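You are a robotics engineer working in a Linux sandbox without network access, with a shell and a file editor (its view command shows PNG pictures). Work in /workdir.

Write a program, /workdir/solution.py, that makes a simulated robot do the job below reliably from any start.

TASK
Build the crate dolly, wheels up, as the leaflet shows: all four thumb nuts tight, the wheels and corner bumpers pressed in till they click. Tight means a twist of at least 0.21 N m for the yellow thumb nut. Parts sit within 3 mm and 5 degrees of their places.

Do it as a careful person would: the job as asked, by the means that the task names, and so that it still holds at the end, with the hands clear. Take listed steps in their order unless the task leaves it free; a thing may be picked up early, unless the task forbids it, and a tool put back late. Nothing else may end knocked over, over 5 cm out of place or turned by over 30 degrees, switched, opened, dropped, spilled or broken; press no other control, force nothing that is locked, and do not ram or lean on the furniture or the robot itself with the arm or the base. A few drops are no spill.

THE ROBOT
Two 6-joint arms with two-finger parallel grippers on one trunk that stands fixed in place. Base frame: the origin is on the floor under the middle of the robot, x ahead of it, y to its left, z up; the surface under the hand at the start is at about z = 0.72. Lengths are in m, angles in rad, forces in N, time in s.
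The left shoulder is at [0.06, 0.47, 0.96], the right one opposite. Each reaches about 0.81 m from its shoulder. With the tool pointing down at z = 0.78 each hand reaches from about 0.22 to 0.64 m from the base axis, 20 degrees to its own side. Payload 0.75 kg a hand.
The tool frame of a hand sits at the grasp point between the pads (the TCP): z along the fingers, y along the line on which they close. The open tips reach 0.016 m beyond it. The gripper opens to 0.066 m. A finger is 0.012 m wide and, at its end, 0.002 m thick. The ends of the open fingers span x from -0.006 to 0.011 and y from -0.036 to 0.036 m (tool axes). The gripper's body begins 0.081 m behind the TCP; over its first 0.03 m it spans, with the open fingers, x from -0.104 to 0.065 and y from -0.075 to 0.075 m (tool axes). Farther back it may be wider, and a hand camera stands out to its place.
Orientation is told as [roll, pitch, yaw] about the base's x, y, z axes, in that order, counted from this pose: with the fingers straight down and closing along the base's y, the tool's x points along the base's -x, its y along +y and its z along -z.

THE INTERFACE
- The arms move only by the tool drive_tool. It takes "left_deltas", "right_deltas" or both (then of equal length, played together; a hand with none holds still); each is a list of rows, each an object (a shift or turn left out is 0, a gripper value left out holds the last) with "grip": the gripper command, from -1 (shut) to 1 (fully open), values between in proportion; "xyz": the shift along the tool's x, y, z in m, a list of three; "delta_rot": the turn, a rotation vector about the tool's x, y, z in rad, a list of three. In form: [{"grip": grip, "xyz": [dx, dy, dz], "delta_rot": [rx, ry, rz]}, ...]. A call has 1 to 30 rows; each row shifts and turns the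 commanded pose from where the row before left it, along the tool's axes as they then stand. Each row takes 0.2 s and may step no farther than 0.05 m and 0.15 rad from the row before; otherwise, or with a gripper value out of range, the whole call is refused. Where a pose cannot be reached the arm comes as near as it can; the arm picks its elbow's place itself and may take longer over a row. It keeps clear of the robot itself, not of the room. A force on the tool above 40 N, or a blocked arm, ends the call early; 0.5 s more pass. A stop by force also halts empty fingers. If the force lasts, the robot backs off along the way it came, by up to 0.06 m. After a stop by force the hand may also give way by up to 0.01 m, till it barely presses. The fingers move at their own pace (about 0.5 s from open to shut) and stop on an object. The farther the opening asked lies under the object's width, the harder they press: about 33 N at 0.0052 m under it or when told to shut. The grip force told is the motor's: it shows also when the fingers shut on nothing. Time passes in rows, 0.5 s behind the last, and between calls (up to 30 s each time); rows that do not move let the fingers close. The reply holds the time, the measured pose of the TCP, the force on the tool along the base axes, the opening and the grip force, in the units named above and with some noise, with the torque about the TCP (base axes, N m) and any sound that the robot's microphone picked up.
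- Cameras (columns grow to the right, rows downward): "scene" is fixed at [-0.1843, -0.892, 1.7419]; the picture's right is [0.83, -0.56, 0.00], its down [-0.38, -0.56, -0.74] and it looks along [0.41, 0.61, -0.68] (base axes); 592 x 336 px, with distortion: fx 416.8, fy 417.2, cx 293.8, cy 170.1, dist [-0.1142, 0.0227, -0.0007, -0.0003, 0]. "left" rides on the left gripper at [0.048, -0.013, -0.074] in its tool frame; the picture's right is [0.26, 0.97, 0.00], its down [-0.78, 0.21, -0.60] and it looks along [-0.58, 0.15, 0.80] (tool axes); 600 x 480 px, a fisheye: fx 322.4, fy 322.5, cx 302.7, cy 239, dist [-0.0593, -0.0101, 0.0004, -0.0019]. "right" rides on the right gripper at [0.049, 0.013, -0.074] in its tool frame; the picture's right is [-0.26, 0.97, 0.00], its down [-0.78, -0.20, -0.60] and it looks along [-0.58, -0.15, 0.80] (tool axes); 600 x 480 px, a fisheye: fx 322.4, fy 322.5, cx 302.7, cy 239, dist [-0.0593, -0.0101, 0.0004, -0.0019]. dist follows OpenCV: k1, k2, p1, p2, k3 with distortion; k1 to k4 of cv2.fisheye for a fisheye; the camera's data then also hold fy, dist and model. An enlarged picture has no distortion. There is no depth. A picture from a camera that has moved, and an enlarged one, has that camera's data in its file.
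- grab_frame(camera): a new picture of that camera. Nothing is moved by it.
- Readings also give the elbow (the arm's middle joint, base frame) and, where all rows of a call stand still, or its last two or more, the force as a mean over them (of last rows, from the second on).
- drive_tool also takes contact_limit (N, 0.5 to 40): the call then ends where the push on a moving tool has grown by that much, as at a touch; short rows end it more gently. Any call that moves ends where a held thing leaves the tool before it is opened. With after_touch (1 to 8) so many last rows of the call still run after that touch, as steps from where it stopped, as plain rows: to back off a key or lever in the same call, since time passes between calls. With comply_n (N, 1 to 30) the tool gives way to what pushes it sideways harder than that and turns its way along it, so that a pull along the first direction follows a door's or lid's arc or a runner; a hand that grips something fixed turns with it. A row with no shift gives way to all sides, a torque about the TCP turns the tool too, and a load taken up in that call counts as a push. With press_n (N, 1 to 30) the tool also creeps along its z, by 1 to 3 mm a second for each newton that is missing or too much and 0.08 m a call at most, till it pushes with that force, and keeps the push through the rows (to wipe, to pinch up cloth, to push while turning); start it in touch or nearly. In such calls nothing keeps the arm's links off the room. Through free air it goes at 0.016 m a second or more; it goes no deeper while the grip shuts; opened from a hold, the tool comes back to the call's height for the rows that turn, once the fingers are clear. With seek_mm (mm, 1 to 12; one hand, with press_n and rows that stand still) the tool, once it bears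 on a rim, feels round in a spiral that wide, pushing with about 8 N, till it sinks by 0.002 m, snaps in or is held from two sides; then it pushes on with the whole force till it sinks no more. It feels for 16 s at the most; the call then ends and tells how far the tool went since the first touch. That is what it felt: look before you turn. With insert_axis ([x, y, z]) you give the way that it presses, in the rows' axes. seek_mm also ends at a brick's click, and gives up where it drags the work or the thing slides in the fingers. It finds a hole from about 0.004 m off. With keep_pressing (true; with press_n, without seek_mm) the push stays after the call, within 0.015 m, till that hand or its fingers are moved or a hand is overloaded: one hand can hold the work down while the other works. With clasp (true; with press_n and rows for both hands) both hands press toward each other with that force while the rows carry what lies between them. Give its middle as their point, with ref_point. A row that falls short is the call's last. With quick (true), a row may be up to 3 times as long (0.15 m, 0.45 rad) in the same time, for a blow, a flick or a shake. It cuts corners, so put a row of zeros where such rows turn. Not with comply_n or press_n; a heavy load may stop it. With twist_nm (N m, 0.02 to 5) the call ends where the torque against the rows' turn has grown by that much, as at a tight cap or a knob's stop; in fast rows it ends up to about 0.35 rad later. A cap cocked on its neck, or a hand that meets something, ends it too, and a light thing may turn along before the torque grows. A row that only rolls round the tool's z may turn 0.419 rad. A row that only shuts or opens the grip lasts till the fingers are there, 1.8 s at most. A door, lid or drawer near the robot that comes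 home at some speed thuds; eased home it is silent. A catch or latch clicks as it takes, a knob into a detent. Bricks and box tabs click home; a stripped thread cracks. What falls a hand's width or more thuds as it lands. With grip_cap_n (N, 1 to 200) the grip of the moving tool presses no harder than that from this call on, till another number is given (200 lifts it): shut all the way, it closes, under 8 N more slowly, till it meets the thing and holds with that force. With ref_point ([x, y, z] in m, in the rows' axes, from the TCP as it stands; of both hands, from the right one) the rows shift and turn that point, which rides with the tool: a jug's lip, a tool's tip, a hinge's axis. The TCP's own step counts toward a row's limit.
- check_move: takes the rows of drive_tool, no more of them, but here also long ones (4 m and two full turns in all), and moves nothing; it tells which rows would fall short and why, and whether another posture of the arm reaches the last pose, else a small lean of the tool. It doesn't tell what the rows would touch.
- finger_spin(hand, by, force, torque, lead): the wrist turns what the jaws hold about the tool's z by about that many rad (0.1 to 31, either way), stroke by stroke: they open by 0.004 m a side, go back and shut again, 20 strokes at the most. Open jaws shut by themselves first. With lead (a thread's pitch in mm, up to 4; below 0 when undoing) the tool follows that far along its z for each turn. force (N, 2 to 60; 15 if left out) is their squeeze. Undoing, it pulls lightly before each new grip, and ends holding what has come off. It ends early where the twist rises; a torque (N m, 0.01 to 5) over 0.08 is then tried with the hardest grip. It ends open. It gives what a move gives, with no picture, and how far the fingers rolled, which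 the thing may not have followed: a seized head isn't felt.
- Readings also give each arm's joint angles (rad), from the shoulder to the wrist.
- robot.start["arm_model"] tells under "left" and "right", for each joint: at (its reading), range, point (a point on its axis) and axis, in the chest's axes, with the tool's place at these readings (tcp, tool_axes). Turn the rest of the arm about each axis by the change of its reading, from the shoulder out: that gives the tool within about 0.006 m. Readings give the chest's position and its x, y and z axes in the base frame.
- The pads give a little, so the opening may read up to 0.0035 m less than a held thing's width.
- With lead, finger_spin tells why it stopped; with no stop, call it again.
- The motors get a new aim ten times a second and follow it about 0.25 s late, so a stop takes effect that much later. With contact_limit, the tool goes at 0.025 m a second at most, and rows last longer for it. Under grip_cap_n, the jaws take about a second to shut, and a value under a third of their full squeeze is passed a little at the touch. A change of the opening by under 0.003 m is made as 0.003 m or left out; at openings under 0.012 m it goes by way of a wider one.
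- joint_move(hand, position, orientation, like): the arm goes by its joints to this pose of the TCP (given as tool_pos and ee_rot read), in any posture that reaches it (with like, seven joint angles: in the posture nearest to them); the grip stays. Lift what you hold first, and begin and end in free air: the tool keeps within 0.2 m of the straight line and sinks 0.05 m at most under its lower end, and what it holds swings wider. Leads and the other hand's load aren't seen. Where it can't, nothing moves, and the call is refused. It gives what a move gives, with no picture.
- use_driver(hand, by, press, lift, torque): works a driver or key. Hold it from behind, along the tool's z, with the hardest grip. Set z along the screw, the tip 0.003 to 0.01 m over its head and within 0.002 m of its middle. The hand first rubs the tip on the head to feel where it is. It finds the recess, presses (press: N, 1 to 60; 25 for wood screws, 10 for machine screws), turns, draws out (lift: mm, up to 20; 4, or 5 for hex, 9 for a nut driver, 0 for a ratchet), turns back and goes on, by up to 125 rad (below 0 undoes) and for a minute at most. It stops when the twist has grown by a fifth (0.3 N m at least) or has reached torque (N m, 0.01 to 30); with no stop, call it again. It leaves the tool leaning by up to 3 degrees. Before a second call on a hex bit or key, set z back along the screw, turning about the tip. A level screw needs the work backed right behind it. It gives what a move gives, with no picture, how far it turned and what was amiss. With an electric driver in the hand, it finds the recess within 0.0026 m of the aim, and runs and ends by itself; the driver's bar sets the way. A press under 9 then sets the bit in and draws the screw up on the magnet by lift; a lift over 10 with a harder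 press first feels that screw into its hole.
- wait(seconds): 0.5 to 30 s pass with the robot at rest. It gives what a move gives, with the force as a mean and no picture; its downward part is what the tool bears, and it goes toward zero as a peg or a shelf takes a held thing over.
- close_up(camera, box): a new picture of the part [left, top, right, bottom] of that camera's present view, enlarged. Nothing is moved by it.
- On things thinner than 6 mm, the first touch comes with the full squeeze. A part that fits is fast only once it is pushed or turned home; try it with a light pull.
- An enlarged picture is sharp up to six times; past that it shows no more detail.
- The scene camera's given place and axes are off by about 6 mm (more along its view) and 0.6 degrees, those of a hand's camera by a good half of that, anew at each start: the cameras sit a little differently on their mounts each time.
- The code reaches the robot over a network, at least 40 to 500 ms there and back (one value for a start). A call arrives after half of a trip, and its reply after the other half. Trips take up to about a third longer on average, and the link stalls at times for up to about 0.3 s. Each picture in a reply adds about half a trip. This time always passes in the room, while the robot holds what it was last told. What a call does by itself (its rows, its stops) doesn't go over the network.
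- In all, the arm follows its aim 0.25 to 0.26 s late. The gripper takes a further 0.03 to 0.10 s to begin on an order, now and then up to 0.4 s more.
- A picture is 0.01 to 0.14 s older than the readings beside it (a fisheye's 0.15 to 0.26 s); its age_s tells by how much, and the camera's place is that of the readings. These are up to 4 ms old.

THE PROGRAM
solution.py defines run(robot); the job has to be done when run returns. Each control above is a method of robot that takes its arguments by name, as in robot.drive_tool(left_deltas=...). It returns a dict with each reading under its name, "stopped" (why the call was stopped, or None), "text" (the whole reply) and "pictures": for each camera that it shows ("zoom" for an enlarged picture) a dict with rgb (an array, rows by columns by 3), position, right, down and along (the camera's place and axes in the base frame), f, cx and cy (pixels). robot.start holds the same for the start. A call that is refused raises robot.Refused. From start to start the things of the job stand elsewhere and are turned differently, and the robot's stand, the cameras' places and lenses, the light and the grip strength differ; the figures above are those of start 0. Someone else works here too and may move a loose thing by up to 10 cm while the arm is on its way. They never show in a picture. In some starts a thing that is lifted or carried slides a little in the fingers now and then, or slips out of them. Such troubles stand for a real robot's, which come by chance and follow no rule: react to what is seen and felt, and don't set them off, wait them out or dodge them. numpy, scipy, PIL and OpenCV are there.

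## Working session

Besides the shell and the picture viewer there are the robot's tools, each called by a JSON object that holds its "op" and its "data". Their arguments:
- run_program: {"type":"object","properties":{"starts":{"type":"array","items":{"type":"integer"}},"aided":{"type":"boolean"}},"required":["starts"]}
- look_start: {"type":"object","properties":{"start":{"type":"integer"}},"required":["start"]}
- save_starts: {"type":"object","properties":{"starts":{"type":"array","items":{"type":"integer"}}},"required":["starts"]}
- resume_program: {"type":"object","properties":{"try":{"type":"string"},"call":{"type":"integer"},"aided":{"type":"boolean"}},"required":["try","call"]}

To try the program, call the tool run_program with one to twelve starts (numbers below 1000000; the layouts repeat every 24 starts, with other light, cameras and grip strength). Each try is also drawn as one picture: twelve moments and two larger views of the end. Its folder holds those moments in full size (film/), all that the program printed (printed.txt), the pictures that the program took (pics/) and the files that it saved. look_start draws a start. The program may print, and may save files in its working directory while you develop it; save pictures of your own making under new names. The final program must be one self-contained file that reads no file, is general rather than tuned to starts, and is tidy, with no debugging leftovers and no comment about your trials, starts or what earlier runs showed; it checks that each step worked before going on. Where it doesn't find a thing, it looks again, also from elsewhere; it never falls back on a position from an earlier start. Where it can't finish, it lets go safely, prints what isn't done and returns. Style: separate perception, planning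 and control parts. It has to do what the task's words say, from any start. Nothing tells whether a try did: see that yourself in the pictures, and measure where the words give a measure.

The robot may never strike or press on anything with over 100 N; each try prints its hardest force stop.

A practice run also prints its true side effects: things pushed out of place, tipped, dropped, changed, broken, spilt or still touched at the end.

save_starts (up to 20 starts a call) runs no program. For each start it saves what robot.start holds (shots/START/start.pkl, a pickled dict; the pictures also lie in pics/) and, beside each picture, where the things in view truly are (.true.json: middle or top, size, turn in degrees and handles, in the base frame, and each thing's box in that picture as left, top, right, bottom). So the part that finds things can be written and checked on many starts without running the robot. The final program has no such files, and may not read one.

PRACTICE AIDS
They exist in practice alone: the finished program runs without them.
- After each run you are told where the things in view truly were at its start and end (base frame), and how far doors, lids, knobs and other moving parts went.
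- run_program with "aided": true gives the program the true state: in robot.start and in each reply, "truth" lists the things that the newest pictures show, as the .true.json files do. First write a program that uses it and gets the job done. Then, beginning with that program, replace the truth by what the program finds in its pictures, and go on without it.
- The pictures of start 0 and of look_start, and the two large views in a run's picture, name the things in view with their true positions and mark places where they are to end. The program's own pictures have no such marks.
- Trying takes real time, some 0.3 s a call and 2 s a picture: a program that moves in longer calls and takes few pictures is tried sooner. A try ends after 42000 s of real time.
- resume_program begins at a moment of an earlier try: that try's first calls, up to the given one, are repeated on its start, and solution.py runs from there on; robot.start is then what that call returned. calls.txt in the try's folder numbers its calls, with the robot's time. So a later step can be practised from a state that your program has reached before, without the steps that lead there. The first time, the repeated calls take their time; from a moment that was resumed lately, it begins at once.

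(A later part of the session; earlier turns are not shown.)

View /workdir/tmp/a.png

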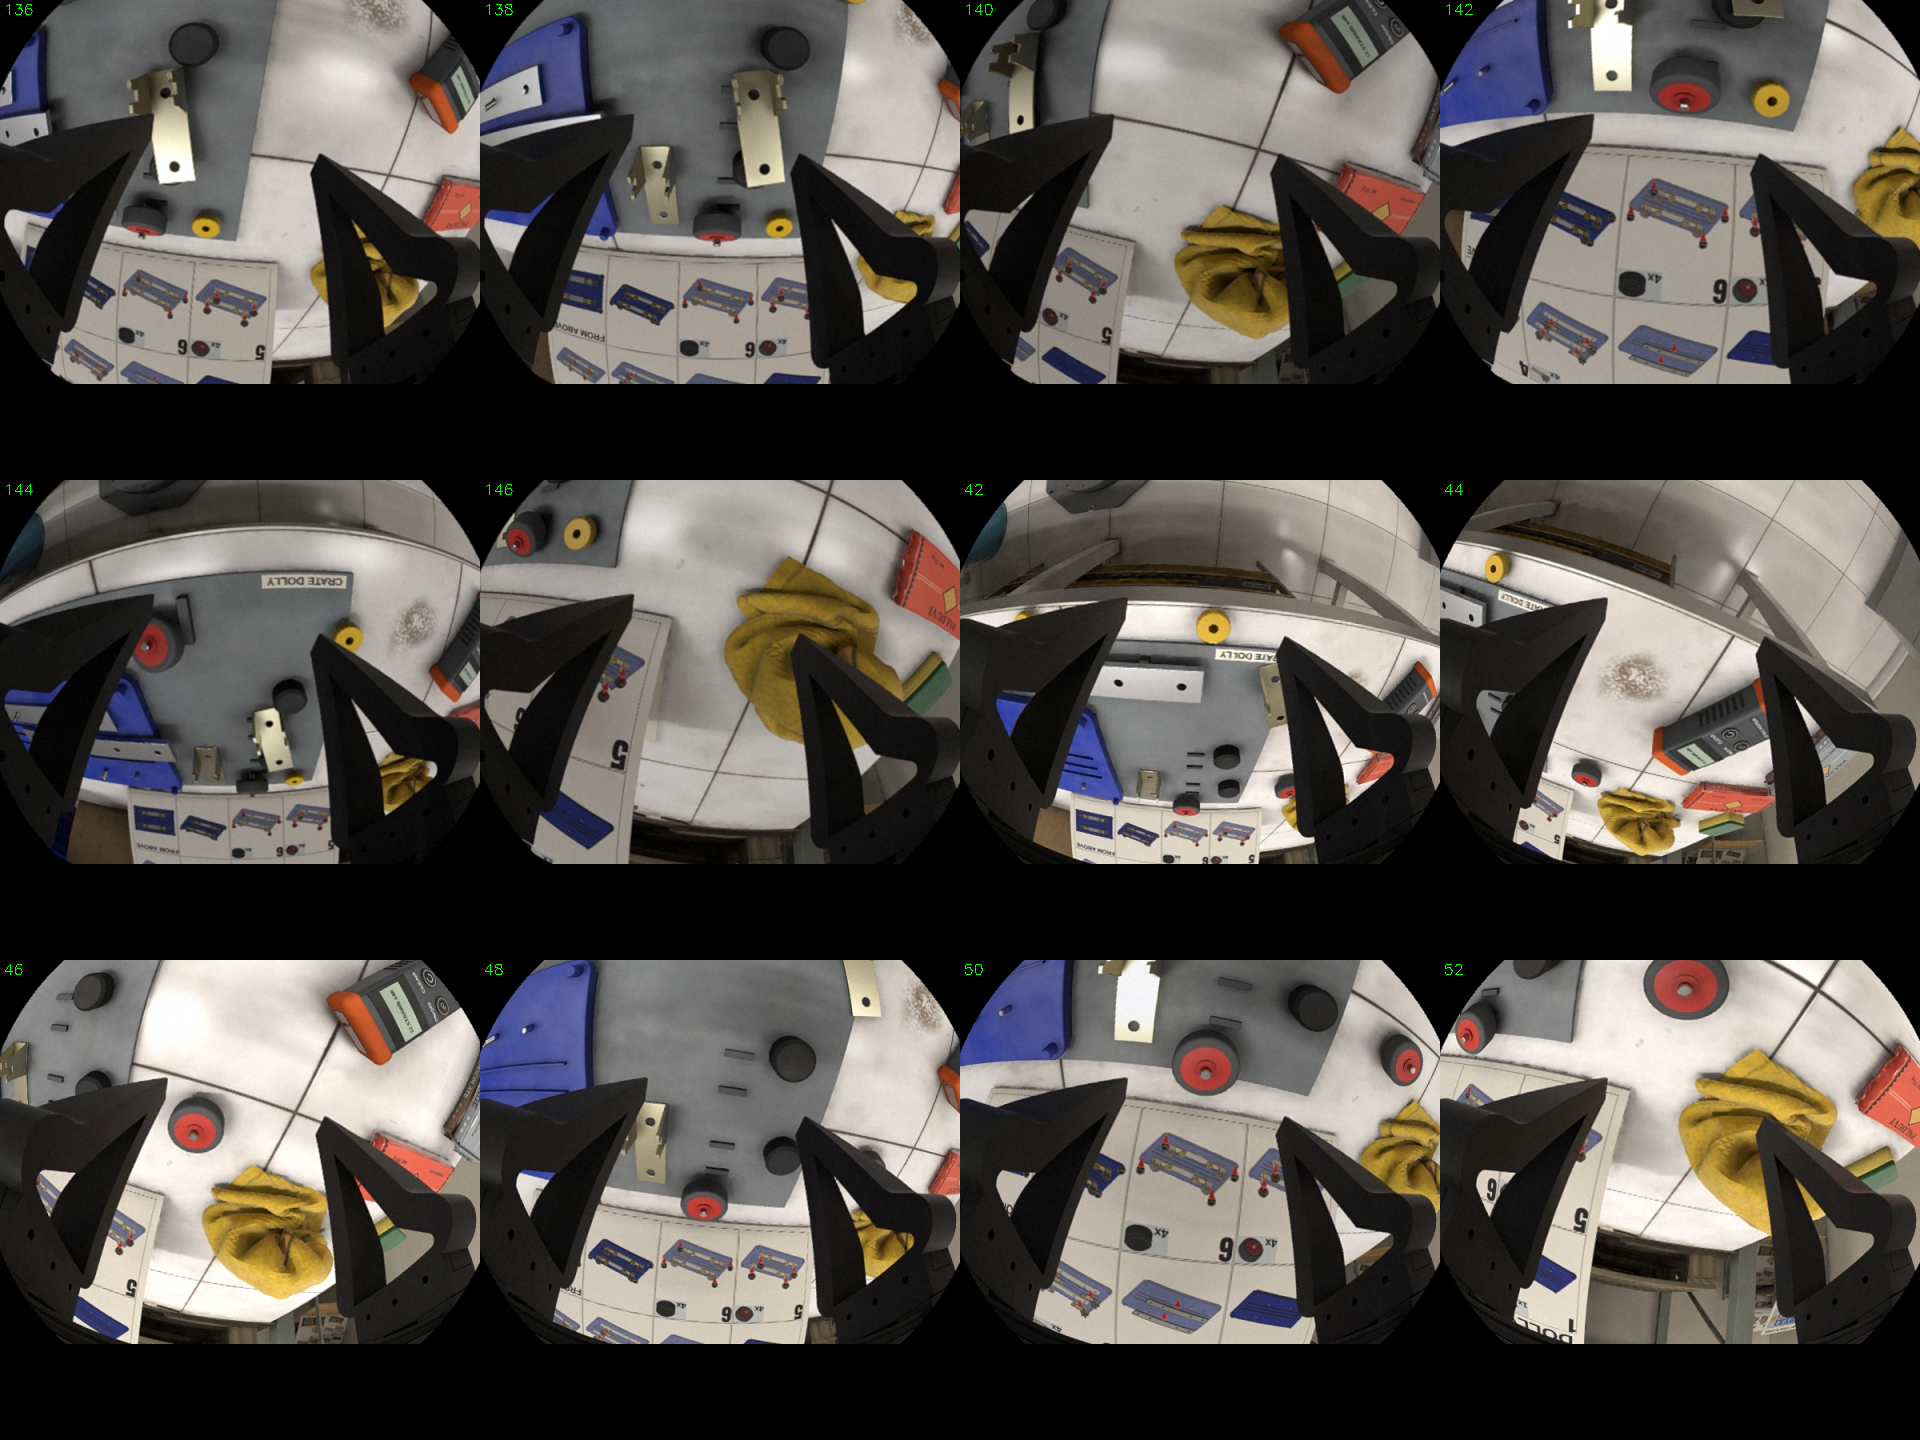

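```bash
cd /workdir; cat src/p7_room.py src/p4b_world.py
```

```text
from p0_base import *
from p1b_kit import *
from p2_kin import *
from p4b_world import *
# ======================================================================
# Planning: the room that the hand needs, and ways to hold the parts
# ======================================================================


def outline_points(corners, spacing):
    """Points along a closed outline."""
    corners = np.asarray(corners, float)
    return np.vstack([np.linspace(a, b, math.ceil(np.linalg.norm(b - a) / spacing), endpoint=False)
                      for a, b in zip(corners, np.roll(corners, -1, axis=0))])


def frame_points(x, y, z, spacing):
    return outline_points([(x[0], y[0], z), (x[1], y[0], z), (x[1], y[1], z), (x[0], y[1], z)], spacing)


def finger_points(width, levels=(15.7, 11, 6, 0, -7, -15, -25, -35, -48, -64)):
    sections = np.array([(-64, -29, 29, 7, 34), (-48, -23, 29, 6, 28), (-35, -18, 21, 4.8, 23.3),
                         (15.7, 0.2, 10, 0, 1.8)])
    rings = []
    for z in levels:
        back, front, inner, outer = (np.interp(z, sections[:, 0], column) for column in sections[:, 1:].T)
        rings.append(frame_points((back, front), (inner, outer), z, 6 + (16 - z) / 12))
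    one = millimetres(np.vstack(rings)) + (0, width / 2, 0)
    return np.vstack([one, one * (1, -1, 1)])


def body_points(side):
    """The hand behind the fingers: rail, camera, motor, the block at its back, and the wrist."""
    camera = (0, 26) if side == "right" else (-26, 0)
    boxes = [((-20, 16), (-75, 75), (-70, -96)), ((46, 65), camera, (-72, -92)),
             ((-35, 30), (-20, 20), (-110, -150)), ((-104, -66), (-22, 22), (-92, -135))]
    rings = [frame_points(x, y, z, 19) for x, y, levels in boxes for z in levels]
    return millimetres(np.vstack(rings + [circle(38, z, 10) for z in (-170, -200, -225)]))


BODY_POINTS = {side: body_points(side) for side in ("left", "right")}


class Relief:
    """The height of all that is on the table, grown sideways a little, some more, and widely."""

    CELL = 2 * MM
    LOW, HIGH = np.array([-0.1, -0.9]), np.array([1.0, 0.9])
    TIGHT, ROOMY, WIDE = range(3)

    def __init__(self, world, without=()):
        self.axes = [np.arange(low, high, self.CELL, dtype=np.float32) for low, high in zip(self.LOW, self.HIGH)]
        heights = self.surroundings(world.mat)
        heights[self.axes[0] < TRUNK_FRONT] = TRUNK_TOP
        held = [part for part in world.parts if part.held]
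        for body in (world.body("mat"), *world.bodies(without=(*without, *held))):
            for solid in body.shape.solids:
                self.draw(heights, solid, body.frame)
        self.maps = [cv2.dilate(heights, cv2.getStructuringElement(cv2.MORPH_ELLIPSE, (size, size)))
                     for size in (3, 7, 11)]
        x, y = self.grid(inverse(world.mat))
        self.maps[self.WIDE] = np.maximum(self.maps[self.WIDE], np.float32(TABLE_TOP + CLUTTER * (np.abs(y) > 0.48)))
        x, y = self.grid(np.eye(4))
        for chain in world.belief.chains.values():
            self.maps[self.WIDE][np.hypot(x - chain.shoulder[0], y - chain.shoulder[1]) < 0.09] = chain.shoulder[2]

    def grid(self, frame):
        x, y = self.axes[0][:, None], self.axes[1][None, :]
        return [a * x + b * y + (c * MAT_TOP + d) for a, b, c, d in frame[:2].astype(np.float32)]

    def surroundings(self, mat):
        """The table, with the leaflet and the crates that stand behind the mat."""
        x, y = self.grid(inverse(mat))
        behind = x - np.where((y > 0.03) & (y < 0.46), 0.208, 0.27)
        return (TABLE_TOP + np.clip(5 * behind, 0, 0.4)).astype(np.float32)

    def draw(self, heights, solid, frame):
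        corners = carry(frame, solid.corners)[:, :2]
        low = np.maximum(np.floor((corners.min(0) - self.LOW) / self.CELL).astype(int), 0)
        high = np.maximum(np.ceil((corners.max(0) - self.LOW) / self.CELL).astype(int) + 1, 0)
        window = tuple(slice(a, b) for a, b in zip(low, high))
        x, y = self.axes[0][window[0], None], self.axes[1][None, window[1]]
        top, bottom = np.full(heights[window].shape, np.inf), np.full(heights[window].shape, -np.inf)
        for a, b, c, d in solid.planes @ inverse(frame):
            level = (0.5 * self.CELL * math.hypot(a, b) - d - a * x - b * y) / (c if abs(c) > 1e-6 else 1e-6)
            if c > -1e-6:
                top = np.minimum(top, level)
            else:
                bottom = np.maximum(bottom, level)
        heights[window] = np.where(top >= bottom, np.maximum(top, heights[window]), heights[window])

    def gaps(self, frames, points, grown):
        """For each frame, the least height of the points that ride on it over what is below them."""
        placed = frames[..., :3, :3] @ points.T + frames[..., :3, 3:]
        rows, columns = (np.clip((placed[..., k, :] - self.LOW[k]) / self.CELL + 0.5, 0, len(self.axes[k]) - 1)
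                         .astype(np.int32) for k in (0, 1))
        return (placed[..., 2, :] - self.maps[grown][rows, columns]).min(-1)

    def crowding(self, frames, points, least):
        """A cost for small things that come near others; endless where they would touch."""
        tight, roomy = (self.gaps(frames, points, grown) for grown in (self.TIGHT, self.ROOMY))
        return np.where(tight < least, np.inf, 1.5 * ramp(roomy, least, least - 5 * MM))


def tool_pose(yaw, pitch, tips=(0, 0, 0), depth=0.0):
    """The fingertips pass this point by the depth; a pitch leans the hand to the side of its camera."""
    axes = about_z(yaw * DEG) @ about_y(-pitch * DEG) @ DOWN
    return pose(tips - axes @ (TIP_MIDDLE, 0, TIP - depth), axes)


class Grip:
    """A way to hold a part: the tool's pose in the part's frame, and the width between the pads."""

    def __init__(self, tool, width, cost=0.0):
        self.tool, self.width, self.cost = tool, width, cost
        self.opening = min(width + 15 * MM, FULL_WIDTH)
        self.fingers = np.vstack([finger_points(self.opening), finger_points(width, (15.7, 11))])


def grip_from_above(yaw, pitch, middle, lowest, width, cost=0.0):
    """The pads lie round this middle, and no corner of a fingertip is lower than told."""
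    depth = (middle[2] - lowest - 4.9 * abs(math.sin(pitch * DEG))) / math.cos(pitch * DEG)
    return Grip(tool_pose(yaw, pitch, millimetres(middle), depth * MM), width * MM, cost)


def turning_grips(height, width, depth):
    """Grips for a round part that lies on its side or upside down."""
    return [Grip(tool_pose(0, side * pitch, (0, 0, height * MM), reach * MM), width * MM, 1.0)
            for side in (1, -1) for pitch, reach in ((45, 3), (90, 5), (135, depth))]


def make_grips():
    pitches = (0, 8, 16, 24, 31, 38, 45, -12, -24)
    upright = pose(axes=Z_TO_X.T)
    return {
        "brace": [grip_from_above(-90, pitch, (0, y, 4), 1.5, 39.8, cost)
                  for y, cost in ((0, 0.5), (23, 0)) for pitch in pitches[:5]],
        "fork": [grip_from_above(yaw, pitch, (0, -3, 27), 20, 32.6, cost)
                 for yaw, cost in ((-90, 0), (90, 1)) for pitch in pitches],
        "nut": [grip_from_above(0, pitch, (0, 0, 11), lowest, 29.4, cost)
                for lowest, cost in ((3, 0), (7, 1.5)) for pitch in pitches] + turning_grips(11, 29.4, 0),
        "bumper": [grip_from_above(0, pitch, (0, 0, 12), lowest, 36, cost)
                   for lowest, cost in ((5, 0), (9, 1.5)) for pitch in pitches] + turning_grips(10.5, 36, 4),
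        "wheel": [Grip(upright @ tool_pose(90, 0, (0, 0, reach * MM)), 20.2 * MM, cost)
                  for reach, cost in ((11, 0), (15, 1))]
                 + [Grip(tool_pose(0, pitch, depth=6 * MM), 2 * WHEEL_RADIUS, 0.5) for pitch in range(-85, 91, 5)],
    }


def spins(count):
    return np.array([pose(axes=about_z(2 * math.pi * k / count)) for k in range(count)])


def skews(middle):
    """Small turns of the hand about this point of a part, which the closing jaws then force on the part."""
    return [twisted(np.eye(4), np.array([0, 0, 0, 0, roll, yaw]) * DEG, middle)
            for roll in (-13, 0, 13) for yaw in (-18, 0, 18) if roll or yaw]


def edge_skews():
    """Turns of the hand about the lower edge of a brace that leans on something, to come at it level."""
    turns = [twisted(np.eye(4), (0, 0, 0, 0, -side * roll * DEG, 0), millimetres((side * 19.9, 0, 4)))
             for side in (1, -1) for roll in (14, 28)]
    return [shifted(frame, rise * EZ) @ spin for frame in turns for rise in (1.5 * MM, 4 * MM) for spin in spins(2)]


def plain_grips(kind):
    """The tool's poses in the usual grips, all round the part."""
    turns = SYMMETRIES[kind][::2 if len(SYMMETRIES[kind]) > 2 else 1]
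    return (turns[:, None] @ np.array([grip.tool for grip in GRIPS[kind] if grip.cost < 1])).reshape(-1, 4, 4)


CLUTTER = 45 * MM
GRIPS = make_grips()
SYMMETRIES = {"brace": spins(2), "fork": spins(1), "nut": spins(24), "bumper": spins(24),
              "wheel": np.concatenate([spins(24), spins(24) @ pose(axes=DOWN)])}
PICK_TURNS = dict(SYMMETRIES, fork=np.array([np.eye(4), *skews(millimetres((0, -3, 27)))]),
                  brace=np.array([*spins(2), *edge_skews()]))
PLAIN_GRIPS = {kind: plain_grips(kind) for kind in KINDS}
from p0_base import *
from p1b_kit import *
# ======================================================================
# The state of the job: parts, seats, and what carries them
# ======================================================================

KINDS = ("brace", "fork", "nut", "wheel", "bumper")
UNFASTENED = {"brace": 0.0, "fork": 0.0, "nut": 7.5 * MM, "wheel": 1 * MM, "bumper": 1 * MM}
COUNTS = {"brace": 2, "fork": 4, "nut": 4, "wheel": 4, "bumper": 4}


class Part:
    """A part at a pose on the mat or the deck, or in a hand."""

    def __init__(self, kind, carrier, local, score=0.0):
        self.kind, self.carrier, self.local, self.score = kind, carrier, local, score
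        self.seat, self.width, self.jaws, self.regrips = None, 0.0, FULL_WIDTH, 0
        self.twists, self.tumbled = [], False

    @property
    def held(self):
        return self.carrier not in ("mat", "deck")

    @property
    def shape(self):
        return held_shape(self.kind, self.jaws) if self.held else SHAPES[self.kind]


class Seat:
    """A place on the deck for a part."""

    def __init__(self, kind, name, local):
        self.kind, self.name, self.local = kind, name, local
        self.part, self.done, self.leeway, self.silent_presses = None, False, 0.0, 0
        self.is_handle = kind == "bumper" and local[0, 3] < 0

    def __str__(self):
        return f"{self.name} {self.kind}"

    def misfit(self, local):
        """How far a part at this pose on the deck is from the seat: sideways, upwards, and in angle."""
        shift, axes = local[:3, 3] - self.local[:3, 3], self.local[:3, :3].T @ local[:3, :3]
        lean, yaw = angle_between(axes[:, 2], EZ), math.atan2(axes[1, 0], axes[0, 0])
        lean = min(lean, math.pi - lean) if self.kind == "wheel" else lean
        yaw = {"brace": wrapped(yaw, math.pi), "fork": yaw}.get(self.kind, 0)
        return math.hypot(*shift[:2]), shift[2], math.hypot(lean, yaw)

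    def holds(self, local, slack=1.0):
        """Whether a part at this pose is on the seat, if not yet fastened."""
        aside, rise, angle = self.misfit(local)
        return max(aside, -rise) < 3 * MM * slack and rise < UNFASTENED[self.kind] + 2.5 * MM and angle < 0.12 * slack


def make_seats():
    rows = {1: "far", -1: "near"}
    seats = [Seat("brace", rows[sx], pose((sx * ROW, 0, 0))) for sx in rows]
    for sx, sy in CORNERS:
        name = rows[sx] + (" left" if sy > 0 else " right")
        fork = Seat("fork", name, pose((sx * ROW, sy * PIN, BRACE_THICKNESS), about_z((1 - sy) * math.pi / 2)))
        seats += [fork,
                  Seat("nut", name, pose((sx * ROW, sy * STUD, BRACE_THICKNESS + PLATE_THICKNESS))),
                  Seat("wheel", name, fork.local @ pose((0, 0, AXLE_HEIGHT), Z_TO_X)),
                  Seat("bumper", name, pose((sx * PEG_X, sy * PEG_Y, 0)))]
    return seats


class World:
    def __init__(self, belief):
        self.belief = belief
        self.parts = []
        self.seats = make_seats()
        self.last_seen, self.dropped = {}, set()
        self.deck_found = True

    @property
    def mat(self):
        return self.belief.frames["mat"]

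    @property
    def deck(self):
        return self.belief.frames["deck"]

    def carrier_frame(self, carrier):
        if carrier in self.belief.frames:
            return self.belief.frames[carrier]
        return self.belief.true_tool(carrier, self.belief.angles[carrier])

    def frame(self, part):
        return self.carrier_frame(part.carrier) @ part.local

    def put(self, part, frame, carrier=None):
        part.carrier = carrier or ("deck" if self.over_deck(frame[:3, 3]) else "mat")
        part.local = inverse(self.carrier_frame(part.carrier)) @ frame

    def forget(self, part):
        self.unseat(part)
        self.parts.remove(part)
        self.last_seen[part.kind] = self.frame(part)[:3, 3]

    def lose(self, part):
        """Forget a part that may have fallen."""
        self.forget(part)
        self.dropped.add(part.kind)

    def seat(self, part, seat, rise=0.0):
        part.carrier, part.local = "deck", shifted(seat.local, rise * EZ)
        part.seat, seat.part, seat.done = seat, part, seat.kind in ("brace", "fork")
        if not self.wants(part.kind):
            self.parts = [other for other in self.parts if other.seat or other.kind != part.kind]

    def wants(self, kind):
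        return any(seat.kind == kind and not seat.part for seat in self.seats)

    def unseat(self, part):
        if part.seat:
            part.seat.part, part.seat.done, part.seat = None, False, None

    def missing(self, kind):
        return COUNTS[kind] - sum(part.kind == kind for part in self.parts)

    def loose(self, kind=None):
        return [part for part in self.parts if not (part.seat or part.held) and kind in (None, part.kind)]

    def stages(self):
        """The open seats in the leaflet's order; last come the near pegs, by which the deck is moved."""
        stages = [[seat for seat in self.seats if (seat.kind, seat.is_handle, seat.done) == (kind, last, False)]
                  for kind in KINDS for last in (False, True)]
        return [seats for seats in stages if seats]

    def over_deck(self, points):
        local = carry(inverse(self.deck), points)
        return (np.abs(local[..., :2]) < DECK_HALF).all(-1)

    def over_mat(self, points, margin=0.0):
        return (np.abs(carry(inverse(self.mat), points)[..., :2]) < MAT_HALF + margin).all(-1)

    def ground(self, points):
        """The height of the table, the mat or the deck under these points."""
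        flat = np.asarray(points)[..., :2]
        deck, mat = (top[2, 3] - (flat - top[:2, 3]) @ top[:2, 2] / top[2, 2] for top in (self.deck, self.mat))
        level = np.concatenate([flat, mat[..., None]], -1)
        return np.where(self.over_deck(level), deck, mat - MAT_THICKNESS * ~self.over_mat(level))

    def body(self, thing, margin=-0.3 * MM, weight=1.0):
        if thing in ("mat", "deck"):
            return Body(SHAPES[thing], self.belief.frames[thing], margin, weight)
        return Body(thing.shape, self.frame(thing), margin, weight)

    def bodies(self, margin=0.0, without=()):
        return [self.body(thing, margin) for thing in ("deck", *self.parts) if thing not in without]
```

```bash
cd /workdir; cat src/p5_hand.py; sed -n 329,520p src/p9_work.py
```

```text
from p0_base import *
from p2_kin import *
from p1b_kit import *
from p4_belief import *
# ======================================================================
# Control: the arms
# ======================================================================

SIDES = ("left", "right")


class Trouble(Exception):
    """A step did not go as it should."""


class Stopped(Trouble):
    """The robot ended a move by itself."""


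def read_pose(reply, side):
    axes = Rotation.from_euler("xyz", reply[side + "_ee_rot"]).as_matrix() @ DOWN
    return pose(reply[side + "_tool_pos"], axes)


class Hand:
    """One arm. Poses are true ones; the commands lead them by the joints' sag and friction."""

    SAG = np.array([[0, -2.5, 0, 0, 1.5, 0], [0, -28, -9, 0, 0, 0]]) * 1e-3
    BAND = np.array([[2, 1.5, 5.5, 2, 2, 1.5], [0, 16.5, 0, 0, 0, 0]]) * 1e-3
    REVERSAL = 1.2e-3
    STIFFNESS = np.array([43, 265, 227, 10.4, 37, 10.4]) * 1.5

    def __init__(self, rig, side):
        self.rig, self.side = rig, side
        self.chain = rig.belief.chains[side]
        self.command = read_pose(rig.robot.start, side)
        self.way = np.zeros(6)
        self.trim = np.zeros((2, 6))
        self.mount = self.given_mount = None
        self.load, self.held_width, self.parked = None, 0.0, False
        self.read(rig.robot.start)
        self.goal = self.q

    def read(self, reply):
        self.note(read_pose(reply, self.side))
        self.joints = reply[self.side + "_joint angles"]
        self.width = reply[self.side + "_width"]
        self.squeeze = reply[self.side + "_finger_force"]
        self.force = np.array(reply[self.side + "_contact_force"])
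        self.torque = np.array(reply[self.side + "_torque"])

    def note(self, reading):
        self.q = self.chain.solve(reading)
        self.rig.belief.follow(self.side, self.q)

    @property
    def tool(self):
        return self.rig.belief.true_tool(self.side, self.q)

    @property
    def other(self):
        return next(hand for hand in self.rig.hands.values() if hand is not self)

    def reading_for(self, tool):
        return self.rig.belief.reading_for(self.side, tool)

    def lead(self, q):
        loads = self.chain.loads(q)
        sag, band = self.SAG[0] + self.SAG[1] * loads, self.BAND[0] + self.BAND[1] * np.abs(loads)
        share = (self.way + 1) / 2
        return sag + band * self.way + (1 - share) * self.trim[0] + share * self.trim[1]

    def aim(self, q):
        """The command that brings the joints from their last goal to these readings."""
        self.way = np.clip(self.way + (q - self.goal) / self.REVERSAL, -1, 1)
        self.goal = q
        return self.chain.forward(q + self.lead(q))

    def aims(self, tools, force=(0, 0, 0), point=(0, 0, 0)):
        """The commands for these poses, with the joints wound up to press with this force at a point of the tool."""
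        commands = []
        for tool in tools:
            q = self.reading_for(tool)
            torques = self.chain.jacobian(q).T @ np.r_[force, np.cross(tool[:3, :3] @ point, force)]
            commands.append(self.aim(q + torques / self.STIFFNESS))
        return commands

    def relaxed(self):
        """The command under which the joints rest where they are, in the middle of their friction."""
        self.goal, self.way = self.q, np.zeros(6)
        return self.aim(self.q)

    def learn_lag(self):
        """After a move through free air: lead further where a joint fell short, and start from here."""
        short = np.clip(self.goal - self.q, -0.02, 0.02)
        share = (self.way + 1) / 2
        self.trim += short * (0.15 + 0.35 * np.array([1 - share, share]))
        self.trim = np.clip(self.trim, -0.035, 0.035)
        self.goal = self.q

    def restart(self):
        """Tell the robot to stay as it is: after a stop or a shortfall it has changed its command."""
        command = self.relaxed()
        angles = Rotation.from_matrix(command[:3, :3] @ DOWN).as_euler("xyz")
        try:
            self.rig.read(self.rig.robot.joint_move(hand=self.side, position=command[:3, 3].tolist(),
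                                                    orientation=angles.tolist(), like=list(self.joints)))
        except self.rig.robot.Refused:
            note("RESTART REFUSED")  #D
            command = self.chain.forward(self.q)
        self.command, self.goal = command, self.q

    def follow(self, tools, still=1, free=True, force=(0, 0, 0), point=(0, 0, 0), quick=False):
        self.rig.drive({self: self.aims(tools, force, point)}, still, quick=quick)
        if free:
            self.learn_lag()

    def seek(self, way):
        """Let the robot feel for the hole that the load has missed."""
        try:
            self.rig.send({self: [{}] * 3}, press_n=8, seek_mm=3, insert_axis=(way @ self.tool[:3, :3]).tolist())
        except Stopped:
            self.check_load()
        else:
            self.restart()

    def holds_load(self):
        return self.squeeze > 8 and self.width > self.held_width - 4 * MM

    def check_load(self):
        if not self.holds_load():
            raise Trouble(f"the {self.load.kind} has left the hand")

    def move(self, tool, step=0.02, turn_step=0.1, **options):
        start = self.rig.belief.true_tool(self.side, self.goal)
        self.follow(line(start, tool, step, turn_step), **options)

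    def miss(self, tool, point=(0, 0, 0)):
        """The twist from where the tool is to this pose, taken at a point that rides with the tool."""
        return twist_between(self.tool @ pose(point), tool @ pose(point))

    def settle(self, tool, within=0.7 * MM, turn_within=0.012, tries=5, point=(0, 0, 0), weights=(1, 1, 1)):
        """Correct the pose in free air till it is near enough."""
        far_off = 0
        for attempt in range(tries + 1):
            miss = self.miss(tool, point)
            if np.linalg.norm(miss[:3] * weights) < within and np.linalg.norm(miss[3:]) < turn_within:
                return
            far_off = (far_off + 1) * (np.linalg.norm(miss[:3]) > 5 * MM + within)
            if far_off == 3:
                self.trim *= 0
                raise Trouble("something is in the way of the hand")
            if attempt < tries:
                self.follow([tool])

    def grip(self, width):
        if width == 0 or abs(width - self.width) > 2 * MM:
            self.rig.drive({self: []}, 0, width)

    def release(self, width):
        """Stop pushing and twisting, then open the jaws."""
        self.rig.drive({self: [self.relaxed()]}, 1, width)


class Rig:
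    """The robot with both arms."""

    ROWS = 30

    def __init__(self, robot):
        self.robot = robot
        chest = np.array(robot.start["chest position"])
        self.belief = Belief({side: Chain(chest + robot.start["arm_model"][side]["point"][1]) for side in SIDES})
        self.hands = {side: Hand(self, side) for side in SIDES}
        self.clicked = False

    def read(self, reply):
        for hand in self.hands.values():
            hand.read(reply)
        self.clicked |= any(sound in str(reply.get("heard")) for sound in ("snap", "click"))

    def heard_click(self):
        """Whether there was a click since this was last asked."""
        clicked, self.clicked = self.clicked, False
        return clicked

    def send(self, rows, **options):
        try:
            reply = self.robot.drive_tool(**{hand.side + "_deltas": steps for hand, steps in rows.items()}, **options)
        except self.robot.Refused as refusal:
            for hand in rows:
                hand.restart()
            raise Trouble(f"the move was refused: {refusal}")
        self.read(reply)
        if reply["stopped"] or "out of reach" in reply["text"]:
            note("STOP", [line for line in reply["text"].split("\n") if "out of reach" in line or line.startswith("stopped")])  #D
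            fell_short = max(np.abs(hand.goal - hand.q).max() for hand in rows) > 0.08
            for hand in rows:
                hand.restart()
            if reply["stopped"] or fell_short:
                raise Stopped(reply["stopped"] or "the arm cannot go there")

    def drive(self, commands, still=1, width=None, quick=False):
        """Take the hands through lists of commanded poses of equal length, rest, and then set the jaws."""
        rows = {hand: [] for hand in commands}
        for targets in zip(*commands.values()):
            count = max(len(line(hand.command, target, 0.045, 0.44 if quick else 0.14))
                        for hand, target in zip(commands, targets))
            for hand, target in zip(commands, targets):
                start = hand.command
                for k in range(count):
                    after = blend(start, target, (k + 1) / count)
                    step = inverse(hand.command) @ after
                    rows[hand].append({"xyz": step[:3, 3].tolist(), "delta_rot": turn_vector(step).tolist()})
                    hand.command = after
        last = [{}] * still + ([] if width is None else [{"grip": float(min(2 * width / FULL_WIDTH - 1, 1))}])
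        rows = {hand: steps + last for hand, steps in rows.items()}
        for first in range(0, len(next(iter(rows.values()))), self.ROWS):
            self.send({hand: steps[first:first + self.ROWS] for hand, steps in rows.items()}, quick=quick)
class Screwing(Skill):
    """Runs a nut down with the wrist, stroke by stroke, till the wrist feels it grow tight."""

    PITCH, OPENING, UNSURE = 1.25 * MM, 42 * MM, 2.2 * MM
    ROLL, LONG_STEP, SHORT_STEP = 2.7, 0.3, 0.08
    SEATED = 0.2
    TIGHT = {1: 0.48, 2: 0.41, 4: 0.36, 7: 0.31}
    steadied, roll = False, 0.0

    def run(self, step):
        hand, seat = step.hand, step.seat
        hand.grip(self.OPENING)
        self.mover.hover(hand, self.tool(hand, seat, -self.ROLL, HOVER))
        with self.steadying(hand.other, step.peg_pitch):
            self.run_home(hand, seat)

    @contextmanager
    def steadying(self, helper, pitch):
        """Meanwhile the other hand keeps the deck from turning, if it can get at a peg."""
        self.steadied = False
        if pitch is not None:
            self.reach_peg(helper, pitch)
            helper.grip(0)
            self.steadied = self.holds_peg(helper)
            note("  steadied", helper.width * 1000, helper.force)  #D
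            self.touched_deck()
        try:
            yield
        finally:
            if pitch is not None:
                note("  helper", helper.width * 1000, helper.force, helper.miss(self.world.deck @ peg_hold(helper, pitch)) * 1000)  #D
                helper.release(self.PEG_OPENING)
                self.mover.rise(helper, 35 * MM)
                self.touched_deck()

    def run_home(self, hand, seat):
        self.measure(hand, seat)
        hand.move(self.tool(hand, seat, -self.ROLL, 14 * MM), step=0.01)
        height, stalls = self.measure(hand, seat), 0
        hand.settle(self.tool(hand, seat, -self.ROLL, 12 * MM), within=1.5 * MM, weights=(1, 1, 0.4), tries=3)
        hand.move(self.tool(hand, seat, -self.ROLL), step=0.004)
        while stalls < 3 and not self.stroke(hand, seat, height):
            hand.settle(self.tool(hand, seat, self.roll), within=2.5 * MM, turn_within=0.2, tries=2)
            hand.follow(self.turning(hand, seat, self.roll, -self.ROLL), quick=True)
            before, height = height, self.measure(hand, seat)
            stalls += before - height < 0.25 * self.PITCH
        self.mover.rise(hand, 35 * MM)
        seat.leeway += 0.5 * MM
        if stalls == 3 or self.measure(hand, seat) > 1.8 * MM + seat.leeway:
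            seat.part.twists = []
            raise Trouble(f"the {seat} does not run home")
        seat.done = True

    def measure(self, hand, seat):
        """How far the nut still is above its seat."""
        local = self.verify(self.sight.look_at_deck(hand), seat, seat.misfit(seat.part.local)[1])
        seat.part.local = shifted(seat.local, max(0, seat.misfit(local)[1]) * EZ)
        return seat.misfit(local)[1]

    def tool(self, hand, seat, roll, rise=0.0):
        """The tool round the nut, with the last joint at this angle."""
        frame = self.world.deck @ shifted(seat.part.local, rise * EZ)
        return frame @ spinning_pose((hand.chain.solve(frame @ spinning_pose(0))[5] - roll) / DEG)

    def turning(self, hand, seat, start, end, sink=0.0):
        shares = np.linspace(0, 1, math.ceil(abs(end - start) / 0.4) + 1)[1:]
        return [self.tool(hand, seat, start + share * (end - start), -sink * share) for share in shares]

    def stroke(self, hand, seat, height):
        """Grip the nut and turn it, at one go as far as it is sure to run free; tells whether it is tight."""
        free = np.clip((height - self.UNSURE) / self.PITCH * 2 * math.pi - self.ROLL, -self.ROLL, self.ROLL)
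        hand.settle(self.tool(hand, seat, -self.ROLL), within=0.9 * MM, turn_within=0.015, tries=3)
        hand.grip(0)
        note("  on nut", hand.width * 1000, hand.miss(self.tool(hand, seat, -self.ROLL)) * 1000)  #D
        try:
            if free > -self.ROLL:
                hand.follow(self.turning(hand, seat, -self.ROLL, free, 1 * MM), free=False, force=-2 * EZ, quick=True)
                note("  free", free, hand.miss(self.tool(hand, seat, free)) * 1000, hand.force, -hand.torque[2] * -1)  #D
            self.roll = free
            return self.tighten(hand, seat)
        finally:
            hand.release(self.OPENING)
            self.touched_deck(hard=free < self.ROLL and not self.steadied)

    def tighten(self, hand, seat):
        """Turn on by feel till the stroke ends or the pads slip; tells whether the nut is tight.

        The hand bears down on a deck that is not held.
        """
        twists, deck, turned = seat.part.twists, self.world.deck, 0.0
        step, width = self.SHORT_STEP, hand.width
        while self.roll < self.ROLL:
            self.roll = min(self.roll + step, self.ROLL)
            weight = 4 if self.steadied else 10 + 8 * ramp(turned, 0.01, 0.05)
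            hand.follow([self.tool(hand, seat, self.roll, -1 * MM)], free=False, force=-weight * EZ)
            twists.append(-hand.torque @ hand.tool[:3, 2])
            note("  turn %.2f lag %.0f twist %.2f" % (self.roll, (hand.goal - hand.q)[5] * 1000, twists[-1]), hand.force, hand.width * 1000, hand.miss(self.tool(hand, seat, self.roll))[:3] * 1000)  #D
            if twists[-1] > self.SEATED and not self.steadied:
                self.touched_deck()
                self.rig.belief.loosen_about("deck", self.world.frame(seat.part)[:3, 3], 0.3 * step)
                self.sight.look_at_deck(hand)
                turned = -twist_between(deck, self.world.deck)[5]
                note("  turned", turned * 1000)  #D
            if self.is_tight(twists, turned):
                return True
            if hand.width < width - 1.3 * MM:
                note("  SLIPPED")  #D
                return False
            step = self.SHORT_STEP if max(twists[-2:]) > self.SEATED else self.LONG_STEP
        return False

    def is_tight(self, twists, turned):
        """By the hardest twists felt, or by the deck's going round with the nut."""
        return (any(np.greater(twists, twist).sum() >= count for count, twist in self.TIGHT.items())
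                or turned > 0.06 and max(twists) > 0.39 - 0.7 * turned)


class Pressing(Skill):
    """Presses a wheel or a bumper home with the fingertips till it clicks."""

    FORCES = (10, 17, 23, 28, 32, 36)
    MOST_FORCE, MOST_PRESSES = 33, 3

    def run(self, step):
        hand, seat = step.hand, step.seat

        def goal(rise):
            return self.world.deck @ pose(seat.local[:3, 3] + rise * EZ) @ step.tool

        hand.grip(PRESS_OPENINGS[seat.kind])
        self.mover.hover(hand, goal(20 * MM))
        self.verify(self.sight.look_at_deck(hand), seat, 0.0)
        hand.settle(goal(5 * MM), within=1 * MM, weights=(1, 1, 0.4), tries=4)
        clicked_before = self.rig.heard_click()
        hand.move(goal(0), step=0.003, free=False)
        for force in self.FORCES:
            hand.follow([goal(0)], free=False, force=-force * self.world.deck[:3, 2], point=(TIP_MIDDLE, 0, TIP))
            note("  press", force, hand.force, hand.torque, "miss", hand.miss(goal(0), (TIP_MIDDLE, 0, TIP)) * 1000, int(self.rig.clicked))  #D
            if self.rig.clicked or hand.force[2] > self.MOST_FORCE:
                break
        seat.done = self.rig.heard_click() or clicked_before
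        hand.move(goal(0), step=0.01, free=False)
        self.touched_deck(hard=True)
        self.mover.rise(hand, 25 * MM)
        if not seat.done:
            seat.silent_presses += 1
            seat.done = seat.silent_presses >= self.MOST_PRESSES
            raise Trouble(f"the {seat} has not clicked")


class Shifting(Skill):
    """Moves the deck with both hands by its near pegs, with that edge raised over the blocks."""

    TILT = 0.11

    def run(self, step):
        world, hands = self.world, list(self.rig.hands.values())
        for hand in hands:
            self.mover.park(hand)
        for hand in hands:
            self.reach_peg(hand, step.pitch)
        self.rig.drive({hand: [] for hand in hands}, 0, 0)
        note("  pegs", [hand.width * 1000 for hand in hands])  #D
        holds = {hand: inverse(world.deck) @ hand.tool for hand in hands}
        start = self.station(holds)
        try:
            if not all(map(self.holds_peg, hands)):
                raise Trouble("the fingers did not close on the pegs")
            self.lead(holds, lifted_deck(start, self.TILT), 0.004)
            self.lead(holds, lifted_deck(step.station, self.TILT), 0.006)
            self.lead(holds, lifted_deck(2 * np.array(step.station) - self.station(holds), self.TILT), 0.002)
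        finally:
            self.set_down(holds)

    def station(self, holds):
        """Where the deck is on the mat, by the hands that hold it."""
        decks = [inverse(self.world.mat) @ hand.tool @ inverse(hold) for hand, hold in holds.items()]
        return np.mean(decks, axis=0)[:2, 3]

    def lead(self, holds, local, step):
        frames = line(self.world.deck, self.world.mat @ local, step, 0.012)
        self.rig.belief.frames["deck"] = frames[-1]
        self.rig.drive({hand: hand.aims([frame @ hold for frame in frames]) for hand, hold in holds.items()})
        note("  lead", self.station(holds) * 1000, [(hand.miss(frames[-1] @ hold) * 1000, hand.force) for hand, hold in holds.items()])  #D

    def set_down(self, holds):
        station = self.station(holds)
        resting = resting_deck(station)
        self.lead(holds, twisted(resting, np.r_[0, 0, -1 * MM, 0, 0, 0]), 0.004)
        self.rig.drive({hand: [hand.relaxed()] for hand in holds}, 1, self.PEG_OPENING)
        self.rig.belief.place("deck", self.world.mat @ resting, spreads(3, 1, 0.012, 0.01))
        for hand in holds:
```

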